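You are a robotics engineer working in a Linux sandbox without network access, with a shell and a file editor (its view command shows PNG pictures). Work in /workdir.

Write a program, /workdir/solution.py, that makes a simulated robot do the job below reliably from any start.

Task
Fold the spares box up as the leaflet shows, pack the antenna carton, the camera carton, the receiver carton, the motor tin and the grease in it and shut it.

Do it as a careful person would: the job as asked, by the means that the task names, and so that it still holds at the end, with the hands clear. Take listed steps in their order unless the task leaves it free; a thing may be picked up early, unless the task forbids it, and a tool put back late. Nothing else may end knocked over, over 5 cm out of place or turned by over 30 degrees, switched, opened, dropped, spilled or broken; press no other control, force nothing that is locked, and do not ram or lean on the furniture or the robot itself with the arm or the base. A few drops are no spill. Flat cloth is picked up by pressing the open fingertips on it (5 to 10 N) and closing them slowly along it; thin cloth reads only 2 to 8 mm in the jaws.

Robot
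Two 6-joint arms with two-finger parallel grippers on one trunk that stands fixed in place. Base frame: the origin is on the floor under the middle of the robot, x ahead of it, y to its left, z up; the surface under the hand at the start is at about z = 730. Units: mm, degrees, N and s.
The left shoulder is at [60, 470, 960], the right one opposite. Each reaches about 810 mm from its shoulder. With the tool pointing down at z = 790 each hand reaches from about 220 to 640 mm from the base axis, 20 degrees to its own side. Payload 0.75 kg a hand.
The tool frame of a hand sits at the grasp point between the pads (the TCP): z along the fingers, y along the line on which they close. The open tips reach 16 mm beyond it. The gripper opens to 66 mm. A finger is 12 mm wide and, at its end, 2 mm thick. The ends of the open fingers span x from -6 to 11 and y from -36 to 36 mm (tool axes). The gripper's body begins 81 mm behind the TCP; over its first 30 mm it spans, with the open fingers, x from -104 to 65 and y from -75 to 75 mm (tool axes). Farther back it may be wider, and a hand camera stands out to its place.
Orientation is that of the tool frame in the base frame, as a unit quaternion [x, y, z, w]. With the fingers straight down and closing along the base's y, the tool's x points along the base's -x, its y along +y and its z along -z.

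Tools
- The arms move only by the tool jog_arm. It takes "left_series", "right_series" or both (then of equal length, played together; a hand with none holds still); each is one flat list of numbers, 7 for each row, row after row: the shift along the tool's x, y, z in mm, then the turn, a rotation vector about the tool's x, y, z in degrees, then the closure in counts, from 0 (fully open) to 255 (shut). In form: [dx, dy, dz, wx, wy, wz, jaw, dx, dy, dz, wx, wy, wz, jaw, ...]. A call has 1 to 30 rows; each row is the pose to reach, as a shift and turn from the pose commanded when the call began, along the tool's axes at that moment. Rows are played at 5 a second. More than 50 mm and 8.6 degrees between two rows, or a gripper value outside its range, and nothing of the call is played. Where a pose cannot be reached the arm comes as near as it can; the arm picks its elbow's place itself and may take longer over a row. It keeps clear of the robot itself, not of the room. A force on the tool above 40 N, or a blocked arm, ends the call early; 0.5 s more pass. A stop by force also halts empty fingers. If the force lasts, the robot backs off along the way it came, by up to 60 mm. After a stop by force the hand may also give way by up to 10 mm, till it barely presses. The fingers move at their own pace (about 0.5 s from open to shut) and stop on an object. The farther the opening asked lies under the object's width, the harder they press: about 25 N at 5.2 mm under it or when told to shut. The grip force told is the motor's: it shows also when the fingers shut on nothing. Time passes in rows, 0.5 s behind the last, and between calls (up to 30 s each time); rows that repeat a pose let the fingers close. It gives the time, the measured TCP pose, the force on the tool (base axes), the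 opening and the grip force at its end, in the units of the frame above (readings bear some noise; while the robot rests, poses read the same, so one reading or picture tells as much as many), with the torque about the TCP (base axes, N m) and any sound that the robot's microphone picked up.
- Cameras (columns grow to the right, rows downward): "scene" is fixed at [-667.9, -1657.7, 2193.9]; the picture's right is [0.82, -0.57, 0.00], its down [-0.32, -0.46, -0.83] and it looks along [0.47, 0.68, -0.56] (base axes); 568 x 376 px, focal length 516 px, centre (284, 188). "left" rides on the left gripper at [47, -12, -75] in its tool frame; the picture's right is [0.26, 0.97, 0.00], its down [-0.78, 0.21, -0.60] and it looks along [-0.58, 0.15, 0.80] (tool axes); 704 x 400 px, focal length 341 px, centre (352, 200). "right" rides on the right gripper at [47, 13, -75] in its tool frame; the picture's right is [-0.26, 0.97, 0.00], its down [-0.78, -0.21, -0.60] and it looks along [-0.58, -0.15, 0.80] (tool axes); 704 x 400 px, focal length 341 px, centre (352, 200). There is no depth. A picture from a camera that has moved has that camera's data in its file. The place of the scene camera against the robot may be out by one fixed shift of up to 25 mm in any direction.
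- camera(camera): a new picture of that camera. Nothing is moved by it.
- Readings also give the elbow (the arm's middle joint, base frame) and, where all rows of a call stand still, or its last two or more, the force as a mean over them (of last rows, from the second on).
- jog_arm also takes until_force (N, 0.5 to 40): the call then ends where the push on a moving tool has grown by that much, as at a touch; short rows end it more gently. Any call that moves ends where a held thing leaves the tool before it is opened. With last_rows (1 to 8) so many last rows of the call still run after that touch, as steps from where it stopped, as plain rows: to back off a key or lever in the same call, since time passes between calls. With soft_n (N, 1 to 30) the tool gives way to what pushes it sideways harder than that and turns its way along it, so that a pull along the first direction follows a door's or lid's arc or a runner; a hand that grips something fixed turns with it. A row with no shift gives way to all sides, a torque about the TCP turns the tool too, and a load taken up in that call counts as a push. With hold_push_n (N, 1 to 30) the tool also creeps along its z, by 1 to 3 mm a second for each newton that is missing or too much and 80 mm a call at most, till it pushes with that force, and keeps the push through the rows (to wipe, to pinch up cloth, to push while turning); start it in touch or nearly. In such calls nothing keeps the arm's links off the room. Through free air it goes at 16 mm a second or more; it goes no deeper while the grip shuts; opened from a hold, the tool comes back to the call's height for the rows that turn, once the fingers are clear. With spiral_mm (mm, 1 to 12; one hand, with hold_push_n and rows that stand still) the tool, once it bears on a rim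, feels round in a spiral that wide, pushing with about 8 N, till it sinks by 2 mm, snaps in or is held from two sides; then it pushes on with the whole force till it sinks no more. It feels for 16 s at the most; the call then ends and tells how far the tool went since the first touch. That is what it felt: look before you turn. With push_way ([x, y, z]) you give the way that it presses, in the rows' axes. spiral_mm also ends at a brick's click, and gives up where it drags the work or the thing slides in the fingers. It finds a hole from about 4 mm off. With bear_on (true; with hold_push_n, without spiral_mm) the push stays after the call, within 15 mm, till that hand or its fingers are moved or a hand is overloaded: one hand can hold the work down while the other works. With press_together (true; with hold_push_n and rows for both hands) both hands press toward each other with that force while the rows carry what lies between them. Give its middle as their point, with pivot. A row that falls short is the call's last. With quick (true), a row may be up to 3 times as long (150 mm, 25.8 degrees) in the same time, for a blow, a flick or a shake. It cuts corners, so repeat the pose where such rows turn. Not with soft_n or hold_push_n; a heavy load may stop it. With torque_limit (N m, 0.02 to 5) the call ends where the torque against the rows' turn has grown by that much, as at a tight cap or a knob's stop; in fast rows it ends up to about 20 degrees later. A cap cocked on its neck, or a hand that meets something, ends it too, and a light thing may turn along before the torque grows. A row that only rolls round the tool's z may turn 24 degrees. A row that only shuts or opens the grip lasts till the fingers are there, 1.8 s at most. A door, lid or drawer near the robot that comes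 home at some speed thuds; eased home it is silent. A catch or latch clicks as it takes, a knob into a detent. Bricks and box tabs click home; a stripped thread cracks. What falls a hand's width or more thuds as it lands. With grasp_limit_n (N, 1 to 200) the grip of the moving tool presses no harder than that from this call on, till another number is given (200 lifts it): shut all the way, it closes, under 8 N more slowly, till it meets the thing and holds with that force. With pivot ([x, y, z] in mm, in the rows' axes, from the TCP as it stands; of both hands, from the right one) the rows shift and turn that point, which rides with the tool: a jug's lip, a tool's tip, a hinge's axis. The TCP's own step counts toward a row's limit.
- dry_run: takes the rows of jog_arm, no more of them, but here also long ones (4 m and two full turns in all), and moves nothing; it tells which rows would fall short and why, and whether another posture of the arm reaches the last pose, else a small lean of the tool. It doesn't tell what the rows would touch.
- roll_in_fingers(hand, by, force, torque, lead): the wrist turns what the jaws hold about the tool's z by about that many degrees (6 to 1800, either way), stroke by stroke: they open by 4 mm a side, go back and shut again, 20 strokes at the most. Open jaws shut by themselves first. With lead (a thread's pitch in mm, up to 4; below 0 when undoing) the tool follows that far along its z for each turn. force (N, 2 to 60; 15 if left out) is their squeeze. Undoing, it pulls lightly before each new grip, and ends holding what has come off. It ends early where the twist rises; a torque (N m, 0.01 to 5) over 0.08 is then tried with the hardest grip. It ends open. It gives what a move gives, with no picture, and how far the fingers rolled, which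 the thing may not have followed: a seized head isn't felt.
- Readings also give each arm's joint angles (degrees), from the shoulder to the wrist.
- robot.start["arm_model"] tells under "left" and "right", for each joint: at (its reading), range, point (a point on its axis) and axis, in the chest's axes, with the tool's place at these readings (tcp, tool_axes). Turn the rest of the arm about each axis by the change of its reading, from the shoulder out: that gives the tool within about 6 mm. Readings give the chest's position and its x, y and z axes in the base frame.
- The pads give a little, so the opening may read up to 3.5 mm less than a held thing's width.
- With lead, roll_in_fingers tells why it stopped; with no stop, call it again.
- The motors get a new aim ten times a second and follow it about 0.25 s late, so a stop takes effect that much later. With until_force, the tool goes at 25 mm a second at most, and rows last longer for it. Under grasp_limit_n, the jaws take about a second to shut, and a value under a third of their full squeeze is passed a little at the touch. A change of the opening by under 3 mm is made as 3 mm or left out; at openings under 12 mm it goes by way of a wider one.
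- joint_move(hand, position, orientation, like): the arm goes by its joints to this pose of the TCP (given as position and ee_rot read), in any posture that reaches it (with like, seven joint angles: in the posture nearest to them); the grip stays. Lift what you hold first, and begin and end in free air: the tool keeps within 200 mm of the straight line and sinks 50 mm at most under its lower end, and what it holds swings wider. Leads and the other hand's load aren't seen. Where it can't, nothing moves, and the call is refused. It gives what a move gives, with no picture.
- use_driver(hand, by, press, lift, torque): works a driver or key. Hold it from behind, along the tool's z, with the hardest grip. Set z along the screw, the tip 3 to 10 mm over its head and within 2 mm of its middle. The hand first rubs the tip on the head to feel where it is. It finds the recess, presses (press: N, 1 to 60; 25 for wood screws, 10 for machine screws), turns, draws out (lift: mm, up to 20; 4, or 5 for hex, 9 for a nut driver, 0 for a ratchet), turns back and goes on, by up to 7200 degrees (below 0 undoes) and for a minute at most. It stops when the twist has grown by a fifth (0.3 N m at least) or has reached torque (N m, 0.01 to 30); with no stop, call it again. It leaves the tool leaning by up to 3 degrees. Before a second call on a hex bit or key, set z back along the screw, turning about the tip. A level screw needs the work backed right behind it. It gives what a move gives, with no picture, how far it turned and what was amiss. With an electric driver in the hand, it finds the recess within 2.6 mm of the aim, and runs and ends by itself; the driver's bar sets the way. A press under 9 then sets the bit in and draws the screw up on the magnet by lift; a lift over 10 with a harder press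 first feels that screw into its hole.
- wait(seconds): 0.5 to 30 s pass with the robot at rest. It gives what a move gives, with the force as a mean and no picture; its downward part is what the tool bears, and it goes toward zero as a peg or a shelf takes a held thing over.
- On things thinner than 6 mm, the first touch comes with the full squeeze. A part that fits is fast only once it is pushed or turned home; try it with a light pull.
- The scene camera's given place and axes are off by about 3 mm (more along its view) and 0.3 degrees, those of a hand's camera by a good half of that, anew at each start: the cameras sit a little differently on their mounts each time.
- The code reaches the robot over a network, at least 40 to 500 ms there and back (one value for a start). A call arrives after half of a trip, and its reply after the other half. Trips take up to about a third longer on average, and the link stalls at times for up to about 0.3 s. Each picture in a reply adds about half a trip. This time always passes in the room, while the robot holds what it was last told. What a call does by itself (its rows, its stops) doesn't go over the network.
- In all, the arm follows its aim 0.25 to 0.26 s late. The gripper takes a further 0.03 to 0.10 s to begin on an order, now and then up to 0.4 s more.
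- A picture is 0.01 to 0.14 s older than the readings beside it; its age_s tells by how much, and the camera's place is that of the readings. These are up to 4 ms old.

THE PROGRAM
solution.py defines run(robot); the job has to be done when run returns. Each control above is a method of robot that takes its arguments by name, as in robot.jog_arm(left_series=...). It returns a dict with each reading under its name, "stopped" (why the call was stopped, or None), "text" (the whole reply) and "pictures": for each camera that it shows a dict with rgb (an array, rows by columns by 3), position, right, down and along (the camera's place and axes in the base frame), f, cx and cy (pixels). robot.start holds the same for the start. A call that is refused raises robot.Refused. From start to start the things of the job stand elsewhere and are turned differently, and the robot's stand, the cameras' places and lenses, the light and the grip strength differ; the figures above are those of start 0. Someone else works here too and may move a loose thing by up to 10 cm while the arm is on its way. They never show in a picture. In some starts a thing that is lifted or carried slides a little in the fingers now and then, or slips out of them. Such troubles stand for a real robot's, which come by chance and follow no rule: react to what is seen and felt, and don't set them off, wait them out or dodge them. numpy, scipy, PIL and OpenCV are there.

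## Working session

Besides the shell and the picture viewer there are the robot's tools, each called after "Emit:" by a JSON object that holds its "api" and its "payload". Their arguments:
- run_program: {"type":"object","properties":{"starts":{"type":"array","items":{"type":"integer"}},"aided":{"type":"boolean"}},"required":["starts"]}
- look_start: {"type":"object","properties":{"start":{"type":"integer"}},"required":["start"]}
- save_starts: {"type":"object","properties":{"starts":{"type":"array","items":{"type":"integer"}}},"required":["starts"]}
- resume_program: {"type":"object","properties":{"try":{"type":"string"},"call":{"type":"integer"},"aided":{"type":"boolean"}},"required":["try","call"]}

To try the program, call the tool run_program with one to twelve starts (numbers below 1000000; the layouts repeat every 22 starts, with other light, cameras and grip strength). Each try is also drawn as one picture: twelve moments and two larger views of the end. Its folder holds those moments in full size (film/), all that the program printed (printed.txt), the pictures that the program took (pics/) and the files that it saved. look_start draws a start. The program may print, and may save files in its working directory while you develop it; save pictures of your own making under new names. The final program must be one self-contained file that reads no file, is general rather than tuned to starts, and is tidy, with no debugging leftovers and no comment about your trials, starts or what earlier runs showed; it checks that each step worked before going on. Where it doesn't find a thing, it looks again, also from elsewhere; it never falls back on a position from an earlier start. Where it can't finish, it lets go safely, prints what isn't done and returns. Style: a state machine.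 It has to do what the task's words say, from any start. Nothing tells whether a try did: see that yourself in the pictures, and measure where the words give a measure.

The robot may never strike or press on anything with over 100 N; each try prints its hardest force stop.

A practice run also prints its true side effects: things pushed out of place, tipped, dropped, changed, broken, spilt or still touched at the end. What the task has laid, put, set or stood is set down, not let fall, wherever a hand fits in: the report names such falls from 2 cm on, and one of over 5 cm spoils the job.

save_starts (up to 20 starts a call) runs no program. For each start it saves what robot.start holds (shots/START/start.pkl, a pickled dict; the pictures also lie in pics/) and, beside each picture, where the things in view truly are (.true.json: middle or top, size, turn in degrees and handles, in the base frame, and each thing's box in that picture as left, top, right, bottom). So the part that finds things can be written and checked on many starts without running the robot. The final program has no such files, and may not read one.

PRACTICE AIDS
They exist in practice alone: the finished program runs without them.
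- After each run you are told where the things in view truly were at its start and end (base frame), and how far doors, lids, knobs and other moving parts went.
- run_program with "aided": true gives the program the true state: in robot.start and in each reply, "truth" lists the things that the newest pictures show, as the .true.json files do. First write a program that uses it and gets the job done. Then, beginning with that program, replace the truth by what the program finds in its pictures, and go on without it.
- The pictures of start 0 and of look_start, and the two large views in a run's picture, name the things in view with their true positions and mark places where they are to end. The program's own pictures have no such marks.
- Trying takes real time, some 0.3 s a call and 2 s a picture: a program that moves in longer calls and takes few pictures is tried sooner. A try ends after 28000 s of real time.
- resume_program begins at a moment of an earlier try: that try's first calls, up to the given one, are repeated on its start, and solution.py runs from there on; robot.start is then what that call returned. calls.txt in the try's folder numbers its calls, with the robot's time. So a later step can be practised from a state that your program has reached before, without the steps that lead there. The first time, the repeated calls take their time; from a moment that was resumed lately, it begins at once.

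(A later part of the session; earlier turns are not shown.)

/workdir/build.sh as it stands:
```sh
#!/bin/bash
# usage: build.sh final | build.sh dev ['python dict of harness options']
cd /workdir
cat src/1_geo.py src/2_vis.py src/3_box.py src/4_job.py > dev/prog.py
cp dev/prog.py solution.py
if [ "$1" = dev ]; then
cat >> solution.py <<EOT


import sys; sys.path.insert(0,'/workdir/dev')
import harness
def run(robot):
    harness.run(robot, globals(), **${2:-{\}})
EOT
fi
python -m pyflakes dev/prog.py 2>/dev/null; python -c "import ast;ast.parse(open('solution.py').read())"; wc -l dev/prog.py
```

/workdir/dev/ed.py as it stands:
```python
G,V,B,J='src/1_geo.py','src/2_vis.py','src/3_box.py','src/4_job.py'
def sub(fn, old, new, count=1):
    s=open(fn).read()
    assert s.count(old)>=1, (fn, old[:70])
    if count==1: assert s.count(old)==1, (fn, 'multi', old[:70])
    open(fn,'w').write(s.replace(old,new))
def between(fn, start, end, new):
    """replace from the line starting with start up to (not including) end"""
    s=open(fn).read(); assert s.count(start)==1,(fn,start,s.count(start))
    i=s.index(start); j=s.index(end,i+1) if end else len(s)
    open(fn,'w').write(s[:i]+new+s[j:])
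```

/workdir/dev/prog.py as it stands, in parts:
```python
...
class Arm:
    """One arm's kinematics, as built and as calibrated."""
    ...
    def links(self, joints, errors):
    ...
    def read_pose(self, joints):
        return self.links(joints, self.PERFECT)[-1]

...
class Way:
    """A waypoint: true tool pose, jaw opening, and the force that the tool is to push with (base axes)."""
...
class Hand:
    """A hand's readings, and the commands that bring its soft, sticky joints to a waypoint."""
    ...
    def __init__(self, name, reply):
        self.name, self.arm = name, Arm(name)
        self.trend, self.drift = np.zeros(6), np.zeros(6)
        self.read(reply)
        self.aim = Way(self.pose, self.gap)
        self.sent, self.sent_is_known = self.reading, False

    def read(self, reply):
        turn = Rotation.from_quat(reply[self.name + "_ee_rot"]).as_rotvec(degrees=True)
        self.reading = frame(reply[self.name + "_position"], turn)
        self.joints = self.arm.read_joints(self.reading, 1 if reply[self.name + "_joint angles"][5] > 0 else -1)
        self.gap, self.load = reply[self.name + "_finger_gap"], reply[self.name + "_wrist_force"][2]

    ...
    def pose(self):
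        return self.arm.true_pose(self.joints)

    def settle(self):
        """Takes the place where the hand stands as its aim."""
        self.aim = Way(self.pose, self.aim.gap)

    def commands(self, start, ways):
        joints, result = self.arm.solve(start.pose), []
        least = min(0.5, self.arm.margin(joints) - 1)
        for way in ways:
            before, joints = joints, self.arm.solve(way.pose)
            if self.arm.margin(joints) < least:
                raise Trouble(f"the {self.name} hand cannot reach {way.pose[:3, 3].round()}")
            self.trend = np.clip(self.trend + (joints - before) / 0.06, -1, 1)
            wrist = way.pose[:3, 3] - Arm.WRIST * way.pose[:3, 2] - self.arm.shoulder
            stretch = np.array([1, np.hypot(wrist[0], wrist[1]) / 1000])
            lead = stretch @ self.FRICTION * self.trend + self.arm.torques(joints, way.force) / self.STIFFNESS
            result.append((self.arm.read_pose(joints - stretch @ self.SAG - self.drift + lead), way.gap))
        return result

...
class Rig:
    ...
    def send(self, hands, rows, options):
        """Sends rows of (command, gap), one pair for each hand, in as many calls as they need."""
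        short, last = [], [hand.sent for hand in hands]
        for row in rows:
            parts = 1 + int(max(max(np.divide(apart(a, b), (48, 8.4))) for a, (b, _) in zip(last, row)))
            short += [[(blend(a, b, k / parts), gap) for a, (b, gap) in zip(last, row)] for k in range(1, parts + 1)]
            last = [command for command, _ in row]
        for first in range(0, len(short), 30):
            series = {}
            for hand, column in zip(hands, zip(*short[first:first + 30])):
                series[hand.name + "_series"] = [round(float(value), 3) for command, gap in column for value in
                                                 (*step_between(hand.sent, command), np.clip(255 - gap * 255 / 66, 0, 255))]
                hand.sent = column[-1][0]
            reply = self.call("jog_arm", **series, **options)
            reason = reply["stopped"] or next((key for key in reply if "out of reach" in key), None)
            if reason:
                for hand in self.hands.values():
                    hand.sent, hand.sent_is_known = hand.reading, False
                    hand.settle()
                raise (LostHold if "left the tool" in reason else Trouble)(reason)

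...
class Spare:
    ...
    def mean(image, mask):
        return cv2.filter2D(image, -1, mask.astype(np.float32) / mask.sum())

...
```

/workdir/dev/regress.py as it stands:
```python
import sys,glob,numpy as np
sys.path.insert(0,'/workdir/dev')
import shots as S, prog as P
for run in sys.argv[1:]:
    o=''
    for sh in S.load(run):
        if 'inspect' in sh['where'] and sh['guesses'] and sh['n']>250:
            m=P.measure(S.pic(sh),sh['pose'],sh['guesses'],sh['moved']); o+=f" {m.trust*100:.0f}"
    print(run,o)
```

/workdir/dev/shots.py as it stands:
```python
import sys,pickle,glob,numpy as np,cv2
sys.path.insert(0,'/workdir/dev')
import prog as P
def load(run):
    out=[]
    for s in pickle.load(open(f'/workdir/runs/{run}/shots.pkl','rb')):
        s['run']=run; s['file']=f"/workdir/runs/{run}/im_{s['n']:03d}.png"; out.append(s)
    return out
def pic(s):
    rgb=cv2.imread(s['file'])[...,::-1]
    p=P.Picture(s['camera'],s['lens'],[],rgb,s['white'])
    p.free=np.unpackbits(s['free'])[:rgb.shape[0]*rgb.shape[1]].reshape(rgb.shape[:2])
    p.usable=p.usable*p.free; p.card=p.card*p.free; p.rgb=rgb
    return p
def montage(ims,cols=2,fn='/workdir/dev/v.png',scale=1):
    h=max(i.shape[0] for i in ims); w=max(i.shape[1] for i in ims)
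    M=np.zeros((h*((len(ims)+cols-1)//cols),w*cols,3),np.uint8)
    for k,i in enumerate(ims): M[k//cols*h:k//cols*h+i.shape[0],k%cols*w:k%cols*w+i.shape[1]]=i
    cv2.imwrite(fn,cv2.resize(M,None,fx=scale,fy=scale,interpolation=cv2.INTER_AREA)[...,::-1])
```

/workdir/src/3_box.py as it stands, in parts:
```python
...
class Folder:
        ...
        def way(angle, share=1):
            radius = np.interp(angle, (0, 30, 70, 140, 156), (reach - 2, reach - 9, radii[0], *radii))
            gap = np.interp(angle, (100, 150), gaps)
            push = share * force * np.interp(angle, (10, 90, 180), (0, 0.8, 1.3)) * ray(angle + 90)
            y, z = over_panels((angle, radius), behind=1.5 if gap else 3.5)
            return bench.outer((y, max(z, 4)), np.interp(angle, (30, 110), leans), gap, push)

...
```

```bash
cd /workdir; cat dev/harness.py | head -120
```

```text
import sys,os,glob,pickle,time,traceback,io,numpy as np,cv2,enum
from collections import Counter
SHORT={'left side':'LS','right side':'RS','left front ear':'LFE','right front ear':'RFE','left back ear':'LBE','right back ear':'RBE','front wall':'FW','wall top':'WT','inner wall':'IW','back wall':'BW','lid':'LID','lid flap':'FLAP','left lid wing':'LW','right lid wing':'RW'}
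MINE={'lid flap':'flap','left lid wing':'left wing','right lid wing':'right wing'}
def fmt(v,n=0): return '['+' '.join(f'{x:.{n}f}' for x in np.ravel(v))+']'
def run(robot,G,until=None,patch=None,pics=True,visits=None,troubles=None):
    out=open('trace.txt','w',buffering=1); T={}; seen={}; S=dict(n=0,t=0,last=robot.start); summary=[]; shots=[]; J=[]
    def log(*a): print(*a,file=out)
    def note(r):
        for t in r.get('truth') or []: T[t['name']]=t
        if 'left_position' in r: S['last']=r; S['t']=r.get('t',S['t'])
    def changes():
        o=''
        for k,t in T.items():
            n=k[11:]
            if n in SHORT:
                if abs(t['now']-seen.get(n,0))>0.9: o+=f' {SHORT[n]}={t["now"]:.0f}'; seen[n]=t['now']
            elif k=='spares box' or k in [s.name for s in G['SPARES']]:
                v=np.array([*t['centre'],t['yaw'],t.get('tilt',0)])
                if k not in seen or np.abs(v-seen[k]).max()>1.5:
                    if k in seen: o+=f' {k.split()[-1] if k=="spares box" else k.split()[0]}={fmt(t["centre"])}@{t["yaw"]+90*(k=="spares box"):.0f}'+(f'/{t["tilt"]}' if t.get('tilt') else '')
                    seen[k]=v
        return o
    def where():
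        f=sys._getframe(); names=[]
        while f:
            if f.f_globals is G and f.f_code.co_name not in('run','step','play','send','call','<genexpr>','<lambda>'): names.append(f.f_code.co_name); 
            f=f.f_back
        return '/'.join(names[::-1][1:][-3:] or names)
    note(robot.start); changes()
    if patch: exec(open(patch).read(),G)
    if visits: G['Job'].VISITS=visits
    if troubles: G['Job'].TROUBLES=troubles
    job=G['Job'](robot) if 'left' in (robot.start.get('pictures') or {}) and robot.start.get('t',0)<0.01 else None
    classes={k:v for k,v in G.items() if isinstance(v,type) and getattr(v,'__module__',None)==G['__name__']}
    class Pk(pickle.Pickler):
        def persistent_id(s,o):
            if o is robot: return ('robot',)
            if isinstance(o,enum.Enum): return ('enum',type(o).__name__,o.name)
            if isinstance(o,type) and classes.get(o.__name__) is o: return ('class',o.__name__)
            if type(o).__name__=='Spare': return ('spare',o.name)
            if callable(o) and getattr(o,'hook',0): return ('none',)
    class Up(pickle.Unpickler):
        def persistent_load(s,p):
            return {'robot':lambda:robot,'enum':lambda:G[p[1]][p[2]],'class':lambda:G[p[1]],'spare':lambda:[x for x in G['SPARES'] if x.name==p[1]][0],'none':lambda:None}[p[0]]()
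    def key(r): return (round(r.get('t',-1),1),*np.round(r['left_position'],0),*np.round(r['right_position'],0))
    ck=[]
    if job is None:
        for fn in sorted(glob.glob('/workdir/runs/*/ckpt.pkl'),reverse=True):
            try: c=[c for c in pickle.load(open(fn,'rb')) if np.abs(np.subtract(c['key'],key(robot.start))).max()<1.1]
            except Exception: continue
            if c: c=c[-1]; job=Up(io.BytesIO(c['job'])).load(); S['n']=c['n']; T.update({**c['T'],**T}); changes(); log('resumed',fn,c['n']); break
        else: print('no checkpoint',key(robot.start)); return
        job.visits.clear(); job.troubles.clear()
        for hand in job.rig.hands.values(): hand.__dict__.setdefault('load',0); hand.__dict__.setdefault('sent_is_known',False)
        job.folder.__dict__.setdefault('hem_place',None)
        st=job.stock; st.__dict__.setdefault('misses',0)
        if not hasattr(st,'set_in'):
            st.places={s:st.places[s.name] for s in G['SPARES'] if s.name in st.places}; st.astray=None; st.set_in=set(); st.tries=Counter(); job.box.picture=None
    def call(self,control,**a):
        try: r=call0(self,control,**a)
        except G['Trouble'] as e: log('REFUSED',e); raise
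        S['n']+=1; note(r); S['cam']=control=='camera'
        if control=='camera': S['shot']=r['pictures'][a['camera']]; return r
        o=f"#{S['n']} {S['t']:.0f}s {where()}"
        for h,hand in self.hands.items():
            if h+'_series' in a or a.get('hand')==h:
                o+=f" |{h[0].upper()} e={fmt(hand.pose[:3,3]-hand.aim.pose[:3,3],1)} F={fmt(r[h+'_wrist_force'])} g={r[h+'_finger_gap']:.1f}"
                J.append((S['n'],h,hand.arm.read_joints(hand.sent),hand.joints.copy(),hand.trend.copy(),hand.drift.copy(),float(np.linalg.norm(hand.aim.force)),where(),hand.arm.solve(hand.aim.pose),bool(r.get('stopped'))))
        if r.get('heard'): o+=' HEARD '+r['heard']
        if r.get('stopped'): o+=' STOPPED '+r['stopped'][:80]
        o+=''.join(' !!'+k[:90] for k in r if 'out of reach' in k or 'short' in k)
        log(o+changes()); return r
    call0=G['Rig'].call; G['Rig'].call=call
    def take(self,name):
        p=take0(self,name); S['pic']=p
        if pics:
            fn=os.path.abspath(f"im_{S['n']:03d}.png"); cv2.imwrite(fn,S['shot']['rgb'][...,::-1])
            shots.append(dict(n=S['n'],name=name,file=fn,camera=p.camera,lens=(p.focal,p.centre,p.shape),white=p.white,free=np.packbits(p.free),T=dict(T),pose=job.box.pose,guesses=list(job.box.guesses),moved=job.box.moved,where=where(),joints=self.rig.hands[name].joints,mount=self.mounts[name]))
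        return p
    take0=G['Cameras'].take; G['Cameras'].take=take
    def truebox():
        t=T['spares box']; return G['on_table'](*t['centre'][:2],t['yaw']+90)
    def measure(*a):
        t0=time.process_time(); f=measure0(*a); o=f"  #{S['n']} fit trust={f.trust:.3f} {time.process_time()-t0:.1f}s"
        if 'spares box' in T:
            d=G['step_between'](truebox(),f.pose); e=f.pose[:2,3]-truebox()[:2,3]; o+=f" err={fmt([*(e-S.get('off',0)),d[5]],1)}"
            if f.trust>0.94: S['off']=e
            for k,s in SHORT.items():
                tr=T.get('spares box '+k,{}).get('now',np.nan); e=f.angles[MINE.get(k,k)]
                if abs(tr-e)>2.5 or MINE.get(k,k) in a[3]: o+=f' {s}:{e:.0f}/{tr:.0f}'
        else: o+=' '+fmt([*f.pose[:2,3],G['yaw_of'](f.pose)])+''.join(f' {s}:{f.angles[MINE.get(k,k)]:.0f}' for k,s in SHORT.items() if MINE.get(k,k) in a[3])
        log(o); return f
    measure0=G['measure']; G['measure']=measure
    def calibrate(arms,s,box):
        t0=time.process_time(); r=cal0(arms,s,box)
        if 'spares box' in T: S['off']=r[0][:2,3]-truebox()[:2,3]
        log(f"  #{S['n']} calib {s[-1].name} misfit={r[1]:.0f} info={s[-1].information[0,0]:.0f} {time.process_time()-t0:.1f}s"+(f" err={fmt(G['step_between'](truebox(),r[0])[[0,1,5]],1)}" if 'spares box' in T else '')); return r
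    cal0=G['calibrate']; G['calibrate']=calibrate
    def spot(self,pic,spare):
        p=spot0(self,pic,spare); t=T.get(spare.name)
        if p is None:
            if 'survey' not in where(): log(f"  #{S['n']} {spare.name} NOT SEEN")
        else: log(f"  #{S['n']} {spare.name} {fmt(p[:3,3])}"+(f" err={fmt(p[:2,3]-t['centre'][:2]-S.get('off',0),1)} {0 if spare.round else (G['yaw_of'](p)-t['yaw']+90+90*(spare.size[0]<spare.size[1]))%180-90:.0f}" if t else ''))
        return p
    spot0=G['Stock'].spot; G['Stock'].spot=spot
    def fhp(self):
        p=fhp0(self); log('  hem place',fmt(p[:2,3])); return p
    fhp0=G['Folder'].find_hem_place; G['Folder'].find_hem_place=fhp
    def pr(*a): s=' '.join(map(str,a)); log('PRINT',s); summary.append(f"#{S['n']} {s[:150]}")
    G['print']=pr; G['log']=log; G['TRUTH']=T
    class Stop(Exception): pass
    def step(self):
        if until and self.state.name==until: raise Stop
        if not S.get('cam'):
            pass
        b=io.BytesIO(); Pk(b).dump(self); 
        log(f"== {self.state.name} {self.visits[self.state]} at call {S['n']}")
        step0(self)
    def prepared(self,*a,**k):
```

```bash
cd /workdir && grep -rh "left the tool" runs/*/printed.txt | cut -c1-400 | sort | uniq -c | sort -rn | head -5; grep -rh "commanded pose" runs/*/printed.txt runs/*/*.txt 2>/dev/null | grep -o "commanded pose.*" | cut -c1-200 | sort | uniq -c | sort -rn | head; for r in 072_start120 072_start121 072_start125; do echo $r; grep -A4 "STOPPED" runs/$r/trace.txt | cut -c1-140; done
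```

```text
      2 Trouble while trying to fold and lock the front wall: stopped in row 4 (right hand): the held thing left the tool; the commanded pose is now the measured one
      2 Trouble while trying to fold and lock the front wall: stopped in row 2 (right hand): the held thing left the tool; the commanded pose is now the measured one
      1 Trouble while trying to pack the spares: stopped in row 9 (right hand): the held thing left the tool; the commanded pose is now the measured one
      1 Trouble while trying to fold and lock the front wall: stopped in row 3 (right hand): the held thing left the tool; the commanded pose is now the measured one
      1 #560 Trouble while trying to pack the spares: stopped in row 6 (right hand): the held thing left the tool; the commanded pose is now the measured one
     51 commanded pose is now the measured one
      6 commanded pose is now the measured one STOPPED stopped in row 2 (right hand): the force on the tool passed its limit at 40 N (the readings are from after the stop); the commanded pose is now the measu
      4 commanded pose is now the measured one STOPPED stopped in row 5 (right hand): the force on the tool passed its limit at 40 N (the readings are from after the stop); the commanded pose is now the measu
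      2 commanded pose is now the measured one STOPPED stopped in row 7 (right hand): the force on the tool passed its limit at 40 N (the readings are from after the stop); the commanded pose is now the measu
      2 commanded pose is now the measured one STOPPED stopped in row 6 (left hand): the force on the tool passed its limit at 40 N (the readings are from after the stop) (hand on the other arm); the commande
      2 commanded pose is now the measured one STOPPED stopped in row 5 (left hand): the force on the tool passed its limit at 40 N (the readings are from after the stop); the commanded pose is now the measur
      2 commanded pose is now the measured one STOPPED stopped in row 4 (right hand): the force on the tool passed its limit at 40 N (the readings are from after the stop); the commanded pose is now the measu
      2 commanded pose is now the measured one STOPPED stopped in row 1 (right hand): the force on the tool passed its limit at 40 N (the readings are from after the stop); the commanded pose is now the measu
      2 commanded pose  IW=56 FW=89
      1 commanded pose  motor=[433 -299 741]@-41
072_start120
#306 669s lock_hem/insist/insist |R e=[0.6 -1.6 3.4] F=[2 2 1] g=29.1 STOPPED stopped in row 4 (right hand): the held thing left the tool; t
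#307 670s lock_hem/insist/insist |L e=[2.5 -1.3 2.2] F=[4 -4 4] g=0.0 |R e=[3.9 4.1 8.7] F=[-5 -10 2] g=29.0 box=[339 -47 734]@91/2 BW=2 IW=
#308 671s lock_hem/insist/insist |R e=[4.7 4.1 9.2] F=[2 -1 2] g=23.8 WT=96 IW=63
#309 672s lock_hem/insist/insist |R e=[4.5 4.8 8.2] F=[6 5 -3] g=19.1 box=[339 -45 732]@91/1 BW=1 FW=90 WT=79 IW=85
#310 674s lock_hem/insist/insist |R e=[4.9 3.1 7.5] F=[5 5 -3] g=8.5 WT=69 IW=111
072_start121
#336 728s lock_hem/insist/insist |R e=[3.4 -0.5 2.6] F=[3 3 3] g=29.7 STOPPED stopped in row 4 (right hand): the held thing left the tool; t
#337 730s lock_hem/insist/insist |L e=[1.9 -2.0 1.7] F=[4 -5 11] g=0.0 |R e=[4.4 0.5 6.5] F=[-6 -9 2] g=29.7 box=[333 -67 733]@90/2 BW=2 FW=
#338 731s lock_hem/insist/insist |R e=[5.6 -0.3 5.6] F=[2 2 1] g=24.4 BW=1 WT=96 IW=62
#339 733s lock_hem/insist/insist |R e=[5.8 -0.8 6.4] F=[5 3 -1] g=17.2 box=[334 -65 732]@90/1 FW=90 WT=75 IW=92
#340 734s lock_hem/insist/insist |R e=[6.1 -2.1 5.9] F=[6 2 0] g=8.6 WT=70 IW=110
072_start125
#339 712s lock_hem/insist/insist |R e=[3.2 -1.5 1.9] F=[4 5 2] g=29.4 STOPPED stopped in row 4 (right hand): the held thing left the tool; t
#340 713s lock_hem/insist/insist |L e=[2.4 1.1 2.5] F=[5 -5 6] g=0.0 |R e=[4.6 3.4 9.2] F=[-5 -8 1] g=29.4 box=[336 -60 735]@90/3 BW=3 IW=54
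#341 715s lock_hem/insist/insist |R e=[5.2 3.1 9.0] F=[1 2 2] g=24.2 FW=90 IW=61
#342 716s lock_hem/insist/insist |R e=[5.1 3.0 9.7] F=[3 3 -1] g=18.9 box=[336 -59 733]@90/2 BW=2 IW=82 WT=82
#343 717s lock_hem/insist/insist |R e=[5.2 1.0 7.6] F=[1 -0 -3] g=8.4 box=[337 -58 732]@90 BW=0 IW=111 WT=69
```

```bash
cd /workdir && cat > /tmp/st.py <<'E'
import sys,glob,pickle,numpy as np
sys.path.insert(0,'/workdir/dev')
import prog as P
np.set_printoptions(precision=2,suppress=True,linewidth=170)
for run in sorted(glob.glob('/workdir/runs/0[67]*_start*')):
    try: J=pickle.load(open(run+'/joints.pkl','rb'))
    except Exception: continue
    tr=open(run+'/trace.txt').read().splitlines()
    swings=[(int(l.split()[0][1:]),'left' if '|L' in l else 'right') for l in tr if l.startswith('#') and 'swing' in l]
    for e in J:
        if e[9]:
            n=e[0]; print(run[-12:],n,e[1],e[7])
            for h in ('left','right'):
                end=min([m for m,hh in swings if m>n and hh==h],default=9999)
                arm=P.Arm(h); rs=[]; sg=[]
                for f in J:
                    if f[1]==h and n<f[0]<end and f[6]==0 and ('go' in f[7] or 'look' in f[7]) and not f[9]:
                        w=arm.links(f[3],arm.PERFECT)[4][:3,3]-arm.shoulder; st=np.array([1,np.hypot(w[0],w[1])/1000])
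                        # pose error of the predicted rest pose
                        pred=f[2]+st@P.Hand.SAG-st@P.Hand.FRICTION*f[4]
                        rs.append(arm.read_pose(f[3])[:3,3]-arm.read_pose(pred)[:3,3])
                        sg.append(arm.read_pose(f[3]-st@P.Hand.SAG)[:3,3]-arm.read_pose(f[3])[:3,3])
                if rs: print('   ',h,len(rs),'resid first',rs[0],'mean',np.mean(rs,0),'sagcomp',np.mean(sg,0))
E
python /tmp/st.py
```

```text
s/060_start5 506 left flap/xpry/push_on
    left 2 resid first [ 1.76 -0.82  2.16] mean [0.39 0.07 2.44] sagcomp [ 3.19 -1.65  5.56]
    right 2 resid first [ 1.92  4.79 11.58] mean [1.77 2.62 7.27] sagcomp [ 2.67  2.87 10.37]
s/060_start5 506 right flap/xpry/push_on
    left 2 resid first [ 1.76 -0.82  2.16] mean [0.39 0.07 2.44] sagcomp [ 3.19 -1.65  5.56]
    right 2 resid first [ 1.92  4.79 11.58] mean [1.77 2.62 7.27] sagcomp [ 2.67  2.87 10.37]
s/060_start5 537 left flap/xpry/push_on
    left 2 resid first [ 2.06 -3.34  4.33] mean [ 0.52 -1.92  3.68] sagcomp [ 3.1  -1.95  5.97]
    right 2 resid first [ 2.3   3.68 10.58] mean [2.02 1.96 7.28] sagcomp [ 2.69  2.93 10.32]
s/060_start5 537 right flap/xpry/push_on
    left 2 resid first [ 2.06 -3.34  4.33] mean [ 0.52 -1.92  3.68] sagcomp [ 3.1  -1.95  5.97]
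    right 2 resid first [ 2.3   3.68 10.58] mean [2.02 1.96 7.28] sagcomp [ 2.69  2.93 10.32]
/065_start12 325 right lock_hem/insist/insist
    left 2 resid first [ 2.2  -2.41  8.44] mean [ 0.84 -1.47  6.53] sagcomp [ 3.   -3.    8.69]
    right 2 resid first [2.64 2.32 6.64] mean [1.87 2.5  4.56] sagcomp [1.93 1.82 7.24]
/065_start14 525 right move/arrive/lower
    right 3 resid first [2.57 4.11 5.38] mean [1.33 2.8  6.19] sagcomp [ 2.93  4.02 10.86]
s/065_start6 297 right lock_hem/insist/insist
    left 2 resid first [ 1.95 -2.95  7.78] mean [ 1.69 -2.01  5.54] sagcomp [ 3.04 -2.95  8.51]
    right 2 resid first [-1.65  2.52  7.11] mean [-0.81  2.73  5.04] sagcomp [1.9  1.77 7.33]
/067_start13 392 left flap/pry/push_on
    left 2 resid first [ 2.23 -3.07  5.12] mean [ 1.3  -2.62  5.11] sagcomp [ 3.07 -2.07  6.15]
    right 2 resid first [ 2.27  3.94 10.47] mean [1.01 2.03 8.76] sagcomp [2.73 3.01 9.8 ]
/067_start13 392 right flap/pry/push_on
    left 2 resid first [ 2.23 -3.07  5.12] mean [ 1.3  -2.62  5.11] sagcomp [ 3.07 -2.07  6.15]
    right 2 resid first [ 2.27  3.94 10.47] mean [1.01 2.03 8.76] sagcomp [2.73 3.01 9.8 ]
/067_start14 536 right pack/move/lower
    right 3 resid first [-0.48  0.94 -0.4 ] mean [0.59 2.17 5.08] sagcomp [ 2.79  3.35 11.48]
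/067_start20 307 right lock_hem/insist/insist
    left 2 resid first [ 1.99 -3.96  5.13] mean [ 0.77 -2.64  4.4 ] sagcomp [ 3.11 -2.77  7.81]
    right 2 resid first [ 0.52  2.92 11.82] mean [0.33 2.01 7.68] sagcomp [1.84 1.73 8.29]
s/067_start3 320 right lock_hem/insist/insist
    left 2 resid first [ 2.74 -2.82  7.55] mean [ 2.64 -0.62  3.49] sagcomp [ 3.19 -2.92  8.51]
    right 2 resid first [ 1.94  0.74 13.06] mean [2.1  0.87 9.36] sagcomp [1.85 1.77 7.54]
072_start118 560 right pack/move
    right 3 resid first [3.51 1.36 6.63] mean [2.76 1.08 6.1 ] sagcomp [3.49 1.48 7.44]
072_start119 553 left shut
    left 2 resid first [ 2.58 -2.18  6.27] mean [ 1.56 -2.6   5.23] sagcomp [ 2.69 -2.23  7.72]
    right 2 resid first [3.78 1.26 3.79] mean [2.86 0.83 3.91] sagcomp [2.86 1.57 6.07]
072_start119 553 right shut
    left 2 resid first [ 2.58 -2.18  6.27] mean [ 1.56 -2.6   5.23] sagcomp [ 2.69 -2.23  7.72]
    right 2 resid first [3.78 1.26 3.79] mean [2.86 0.83 3.91] sagcomp [2.86 1.57 6.07]
072_start120 306 right lock_hem/insist/insist
    left 2 resid first [ 2.75 -1.1   3.81] mean [ 1.93 -1.06  3.94] sagcomp [ 3.1  -3.    8.45]
    right 2 resid first [0.44 1.47 9.7 ] mean [-0.63  2.41  5.86] sagcomp [1.85 1.84 7.81]
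072_start121 336 right lock_hem/insist/insist
    left 2 resid first [ 3.14 -2.64  6.73] mean [ 2.67 -1.28  5.57] sagcomp [ 2.97 -3.1   8.73]
    right 2 resid first [ 0.09 -0.45  8.98] mean [-0.16 -0.72  6.81] sagcomp [1.86 1.61 7.28]
072_start125 339 right lock_hem/insist/insist
    left 2 resid first [ 2.88 -3.38  7.62] mean [ 0.9  -0.92  6.46] sagcomp [ 3.05 -3.    8.52]
    right 2 resid first [ 3.69 -0.65 10.36] mean [ 2.75 -0.4   7.15] sagcomp [1.87 1.6  7.5 ]
072_start126 535 left wing/sweep
    left 2 resid first [ 1.94 -4.51  8.26] mean [ 0.23 -3.    7.36] sagcomp [ 2.73 -2.24  6.98]
    right 2 resid first [0.15 5.13 5.52] mean [0.42 2.99 5.21] sagcomp [2.77 2.71 7.53]
```

```bash
cd /workdir && cat > /tmp/e.py <<'E'
import sys; sys.path.insert(0,'/workdir/dev')
from ed import *
sub(G,'''        self.aim = Way(self.pose, self.gap)
        self.sent, self.sent_is_known = self.reading, False

''','''        self.aim = Way(self.pose, self.gap)
        self.halt()

''')
sub(G,'''    def commands(self, start, ways):
''','''    def stretch(self, pose):
        wrist = pose[:3, 3] - Arm.WRIST * pose[:3, 2] - self.arm.shoulder
        return np.array([1, np.hypot(wrist[0], wrist[1]) / 1000])

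    def halt(self):
        """Estimates the command that holds a stopped hand where it stands."""
        self.sent = self.arm.read_pose(self.joints - self.stretch(self.reading) @ self.SAG)
        self.sent_is_known = False
        self.settle()

    def commands(self, start, ways):
''')
sub(G,'''            wrist = way.pose[:3, 3] - Arm.WRIST * way.pose[:3, 2] - self.arm.shoulder
            stretch = np.array([1, np.hypot(wrist[0], wrist[1]) / 1000])
''','''            stretch = self.stretch(way.pose)
''')
sub(G,'''                    hand.sent, hand.sent_is_known = hand.reading, False
                    hand.settle()
''','''                    hand.halt()
''')
E
python /tmp/e.py && ./build.sh dev && cat dryall.sh && (time ./dryall.sh) 2>&1 | tail -30; python dev/regress.py 065_start1 072_start126
```

```text
1846 dev/prog.py
cd /workdir; cat src/1_geo.py src/2_vis.py src/3_box.py src/4_job.py > dev/prog.py; python dev/dry.py 0 1 2 3 4 5 6 7 8 9 10 > /tmp/d1.txt 2>&1 & python dev/dry.py 11 12 13 14 15 16 17 18 19 20 21 > /tmp/d2.txt 2>&1; wait
cat /tmp/d1.txt /tmp/d2.txt | grep -v '^    ' | cut -c1-150 | uniq | awk '/DONE/{printf "%s:%s/%s ",$1,$3,$NF; next}{print}'; echo; cat /tmp/d1.txt /tmp/d2.txt | grep '^    ' | awk '{k=$1" "$3; n[k]++; if(!(k in m)||$2<m[k])m[k]=$2} END{for(k in n)print k,m[k],"x"n[k]}' | sort
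0:4/1446 1:5/1463 2:5/1483 3:3/1429 4:5/1496 5:3/1431 6:5/1491 7:4/1444 8:6/1490 9:4/1466 10:4/1446 11:5/1493 12:5/1481 13:6/1482 14:5/1452 15:5/1484 16:4/1439 17:5/1470 18:5/1480 19:4/1453 20:4/1465 21:5/1472 
hh ears/ear 11 x22
hh ears/flatten_back_ear 12 x22
hh hem/lock_hem/insist/insist 9 x22
hh wings/wing/pry/go 16 x1
hh wings/wing/sweep/press 14 x22
margin calibrate/calibrate/look 3 x1
margin clear/park/move 4 x6
margin clear/park/move/lower 4 x3
margin clear/park/move/take 4 x8
margin pack/pack/move/take 6 x2
table shut/shut/go/go 7 x22

real	2m27.505s
user	4m43.241s
sys	0m0.151s
065_start1  99 99 99 99 99 99 99 99 99 99 99 99 100 100 100 100 100 100 100 100 100 100 100 100 100 99 100 100 99 100 99 100 99 100 99 99 99 99 100 100
072_start126  99 99 99 99 99 99 99 99 99 99 99 100 100 100 100 100 100 100 100 100 100 99 100 100 100 100 100 100 100 99 99 99 99 99 99 100 99 99 100 100
```

```bash
cd /workdir && cp -r src src_073 && ./build.sh dev "dict(visits=24,troubles=7)"
```

```text
1846 dev/prog.py
```

Emit:
{"api": "run_program", "payload": {"starts": [132,134,135,145,146,149,150,151,152,153,120,126], "aided": true}}

```text
start 132: the program ran to its end; ended at 1220 s after 555 calls; force stops 0; side effects: none; picture: runs/073_start132/film.png
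truly, at the start (base frame, mm): spares box middle [375.0, 87.0, 731.0], turned -68.0 degrees; antenna carton middle [630.0, -168.0, 740.0], turned -55.0 degrees; spares box inside top [377.0, 87.0, 733.0], turned -68.0 degrees; camera carton middle [567.0, 302.0, 740.0], turned 47.0 degrees; receiver carton middle [572.0, 422.0, 739.0], turned 50.0 degrees; motor tin middle [317.0, -136.0, 741.0], turned 135.0 degrees; spares box left side middle [335.0, 188.0, 731.0], turned to 0.0 degrees (shut 90.0, open 0.0); spares box left back ear middle [413.0, 219.0, 731.0], turned to 0.0 degrees (shut 90.0, open 0.0); spares box left front ear middle [255.0, 156.0, 731.0], turned to -0.0 degrees (shut 90.0, open 0.0); spares box back wall middle [454.0, 118.0, 731.0], turned to -0.0 degrees (shut 90.0, open 0.0); spares box left lid wing middle [494.0, 239.0, 731.0], turned to 0.0 degrees (shut 90.0, open 0.0); spares box front wall middle [297.0, 56.0, 731.0], turned to -0.0 degrees (shut 90.0, open 0.0); spares box lid middle [527.0, 147.0, 731.0], turned to -0.0 degrees (shut 90.0, open 0.0); spares box wall top middle [273.0, 46.0, 731.0], turned to -0.0 degrees (shut 90.0, open 0.0); spares box inner wall middle [249.0, 37.0, 731.0], turned to -0.0 degrees (shut 90.0, open 0.0); spares box right side middle [415.0, -15.0, 731.0], turned to 0.0 degrees (shut 90.0, open 0.0)
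truly, at the end (base frame, mm): spares box middle [318.0, -40.0, 731.0], turned -1.0 degrees; spares box inside top [318.0, -38.0, 733.0], turned -1.0 degrees; race tray middle [368.0, -330.0, 742.0], turned -90.0 degrees; spares box wall top middle [317.0, -98.0, 776.0], turned to 91.2 degrees (shut 90.0, open 0.0); spares box front wall middle [317.0, -102.0, 754.0], turned to 89.4 degrees (shut 90.0, open 0.0); spares box inner wall middle [317.0, -94.0, 754.0], turned to 87.9 degrees (shut 90.0, open 0.0); spares box lid flap middle [317.0, -90.0, 756.0], turned to 85.6 degrees (shut 90.0, open 0.0); spares box left front ear middle [259.0, -98.0, 754.0], turned to 89.6 degrees (shut 90.0, open 0.0); spares box lid middle [318.0, -33.0, 775.0], turned to 94.0 degrees (shut 90.0, open 0.0); spares box back wall middle [318.0, 23.0, 754.0], turned to 87.3 degrees (shut 90.0, open 0.0); spares box right lid wing middle [397.0, -36.0, 759.0], turned to 97.9 degrees (shut 90.0, open 0.0); spares box right side middle [404.0, -41.0, 754.0], turned to 89.8 degrees (shut 90.0, open 0.0); spares box left lid wing middle [238.0, -34.0, 759.0], turned to 99.0 degrees (shut 90.0, open 0.0); spares box left side middle [231.0, -39.0, 754.0], turned to 89.9 degrees (shut 90.0, open 0.0); spares box left back ear middle [257.0, 19.0, 754.0], turned to 89.4 degrees (shut 90.0, open 0.0)
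truly, parts that move: spares box left side turns from 90 (shut) to 0 (open) degrees: 0 at the start, 0 to 161.9 on the way, 89.9 at the end; spares box left back ear turns from 90 (shut) to 0 (open) degrees: 0 at the start, -78.8 to 172 on the way, 89.4 at the end; spares box left front ear turns from 90 (shut) to 0 (open) degrees: -0 at the start, -78.9 to 152.4 on the way, 89.6 at the end; spares box back wall turns from 90 (shut) to 0 (open) degrees: -0 at the start, -0.2 to 90.8 on the way, 87.3 at the end; spares box left lid wing turns from 90 (shut) to 0 (open) degrees: 0 at the start, 0 to 172 on the way, 99 at the end; spares box front wall turns from 90 (shut) to 0 (open) degrees: -0 at the start, -0 to 90.6 on the way, 89.4 at the end; spares box lid turns from 90 (shut) to 0 (open) degrees: -0 at the start, -0.2 to 94 on the way, 94 at the end; spares box wall top turns from 90 (shut) to 0 (open) degrees: -0 at the start, -1 to 97.7 on the way, 91.2 at the end
#554 The box is folded, packed and shut.
DONE t=1220 CAL1 CLE4 SID3 EAR7 HEM5 FLA2 WIN5 PAC6 SHU3

start 134: the program ran to its end; ended at 1379 s after 657 calls; force stops 0; side effects: none; picture: runs/073_start134/film.png
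truly, at the start (base frame, mm): spares box middle [308.0, 96.0, 731.0], turned -74.0 degrees; antenna carton middle [294.0, -204.0, 740.0], turned 119.0 degrees; spares box inside top [309.0, 97.0, 733.0], turned -74.0 degrees; camera carton middle [503.0, 334.0, 740.0], turned -23.0 degrees; receiver carton middle [572.0, 224.0, 739.0], turned -26.0 degrees; motor tin middle [468.0, -123.0, 741.0], turned -31.0 degrees; grease middle [375.0, -107.0, 740.0], turned 128.0 degrees; spares box left back ear middle [358.0, 224.0, 731.0], turned to 0.0 degrees (shut 90.0, open 0.0); spares box back wall middle [389.0, 119.0, 731.0], turned to -0.0 degrees (shut 90.0, open 0.0); spares box left lid wing middle [440.0, 236.0, 731.0], turned to 0.0 degrees (shut 90.0, open 0.0); spares box left side middle [278.0, 201.0, 731.0], turned to 0.0 degrees (shut 90.0, open 0.0); spares box lid middle [465.0, 141.0, 731.0], turned to -0.0 degrees (shut 90.0, open 0.0); spares box lid flap middle [536.0, 161.0, 731.0], turned to -0.0 degrees (shut 90.0, open 0.0); spares box right back ear middle [418.0, 14.0, 731.0], turned to 0.0 degrees (shut 90.0, open 0.0); spares box front wall middle [227.0, 73.0, 731.0], turned to -0.0 degrees (shut 90.0, open 0.0); spares box right lid wing middle [494.0, 47.0, 731.0], turned to 0.0 degrees (shut 90.0, open 0.0)
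truly, at the end (base frame, mm): spares box middle [325.0, -40.0, 731.0], turned 0.0 degrees; spares box inside top [325.0, -39.0, 733.0], turned 0.0 degrees; race tray middle [268.0, -380.0, 742.0], turned -90.0 degrees; spares box wall top middle [325.0, -99.0, 776.0], turned to 93.8 degrees (shut 90.0, open 0.0); spares box front wall middle [325.0, -102.0, 754.0], turned to 89.4 degrees (shut 90.0, open 0.0); spares box inner wall middle [325.0, -95.0, 754.0], turned to 85.2 degrees (shut 90.0, open 0.0); spares box left front ear middle [267.0, -98.0, 754.0], turned to 89.6 degrees (shut 90.0, open 0.0); spares box lid flap middle [325.0, -91.0, 752.0], turned to 84.0 degrees (shut 90.0, open 0.0); spares box lid middle [325.0, -33.0, 774.0], turned to 95.5 degrees (shut 90.0, open 0.0); spares box back wall middle [326.0, 22.0, 754.0], turned to 87.5 degrees (shut 90.0, open 0.0); spares box left side middle [239.0, -40.0, 754.0], turned to 89.8 degrees (shut 90.0, open 0.0); spares box right side middle [412.0, -41.0, 754.0], turned to 89.8 degrees (shut 90.0, open 0.0); spares box left lid wing middle [246.0, -35.0, 757.0], turned to 98.8 degrees (shut 90.0, open 0.0); spares box right lid wing middle [405.0, -35.0, 757.0], turned to 98.7 degrees (shut 90.0, open 0.0); spares box left back ear middle [264.0, 18.0, 754.0], turned to 89.5 degrees (shut 90.0, open 0.0)
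truly, parts that move: spares box left back ear turns from 90 (shut) to 0 (open) degrees: 0 at the start, -78.9 to 172 on the way, 89.5 at the end; spares box back wall turns from 90 (shut) to 0 (open) degrees: -0 at the start, -0.1 to 90.7 on the way, 87.5 at the end; spares box left lid wing turns from 90 (shut) to 0 (open) degrees: 0 at the start, 0 to 172 on the way, 98.8 at the end; spares box left side turns from 90 (shut) to 0 (open) degrees: 0 at the start, 0 to 161.4 on the way, 89.8 at the end; spares box lid turns from 90 (shut) to 0 (open) degrees: -0 at the start, -0.2 to 95.8 on the way, 95.5 at the end; spares box lid flap turns from 90 (shut) to 0 (open) degrees: -0 at the start, -0 to 128 on the way, 84 at the end; spares box right back ear turns from 90 (shut) to 0 (open) degrees: 0 at the start, -78.8 to 172 on the way, 89.5 at the end; spares box front wall turns from 90 (shut) to 0 (open) degrees: -0 at the start, -0 to 90.6 on the way, 89.4 at the end
#656 The box is folded, packed and shut.
DONE t=1379 CAL1 CLE5 SID3 EAR7 HEM5 FLA7 WIN7 PAC6 SHU3

start 135: the program ran to its end; ended at 1211 s after 557 calls; force stops 0; side effects: none; picture: runs/073_start135/film.png
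truly, at the start (base frame, mm): spares box middle [361.0, 155.0, 731.0], turned -76.0 degrees; antenna carton middle [514.0, -11.0, 740.0], turned 19.0 degrees; spares box inside top [362.0, 155.0, 733.0], turned -76.0 degrees; camera carton middle [338.0, 359.0, 740.0], turned -125.0 degrees; receiver carton middle [411.0, 456.0, 739.0], turned -151.0 degrees; motor tin middle [381.0, -151.0, 741.0], turned -136.0 degrees; grease middle [493.0, -242.0, 740.0], turned 21.0 degrees; spares box left back ear middle [415.0, 281.0, 731.0], turned to 0.0 degrees (shut 90.0, open 0.0); spares box left side middle [334.0, 261.0, 731.0], turned to 0.0 degrees (shut 90.0, open 0.0); spares box left lid wing middle [497.0, 291.0, 731.0], turned to 0.0 degrees (shut 90.0, open 0.0); spares box right front ear middle [303.0, 28.0, 731.0], turned to -0.0 degrees (shut 90.0, open 0.0); spares box right side middle [388.0, 49.0, 731.0], turned to 0.0 degrees (shut 90.0, open 0.0); spares box right back ear middle [469.0, 70.0, 731.0], turned to 0.0 degrees (shut 90.0, open 0.0); spares box left front ear middle [250.0, 239.0, 731.0], turned to -0.0 degrees (shut 90.0, open 0.0); spares box back wall middle [442.0, 176.0, 731.0], turned to -0.0 degrees (shut 90.0, open 0.0); spares box front wall middle [279.0, 134.0, 731.0], turned to -0.0 degrees (shut 90.0, open 0.0)
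truly, at the end (base frame, mm): spares box middle [324.0, -34.0, 731.0], turned 0.0 degrees; spares box inside top [324.0, -33.0, 733.0], turned 0.0 degrees; race tray middle [318.0, -330.0, 742.0], turned -90.0 degrees; spares box wall top middle [324.0, -93.0, 776.0], turned to 94.0 degrees (shut 90.0, open 0.0); spares box front wall middle [324.0, -96.0, 754.0], turned to 89.4 degrees (shut 90.0, open 0.0); spares box inner wall middle [324.0, -89.0, 754.0], turned to 85.1 degrees (shut 90.0, open 0.0); spares box left front ear middle [266.0, -93.0, 754.0], turned to 89.6 degrees (shut 90.0, open 0.0); spares box lid flap middle [324.0, -85.0, 752.0], turned to 83.9 degrees (shut 90.0, open 0.0); spares box lid middle [324.0, -27.0, 773.0], turned to 95.6 degrees (shut 90.0, open 0.0); spares box back wall middle [324.0, 28.0, 754.0], turned to 87.4 degrees (shut 90.0, open 0.0); spares box right side middle [410.0, -35.0, 754.0], turned to 89.8 degrees (shut 90.0, open 0.0); spares box right lid wing middle [403.0, -29.0, 757.0], turned to 99.4 degrees (shut 90.0, open 0.0); spares box left side middle [237.0, -34.0, 754.0], turned to 89.8 degrees (shut 90.0, open 0.0); spares box left lid wing middle [244.0, -29.0, 757.0], turned to 98.9 degrees (shut 90.0, open 0.0); spares box left back ear middle [263.0, 24.0, 754.0], turned to 89.4 degrees (shut 90.0, open 0.0); box leaflet middle [739.0, 150.0, 863.0], turned -86.0 degrees
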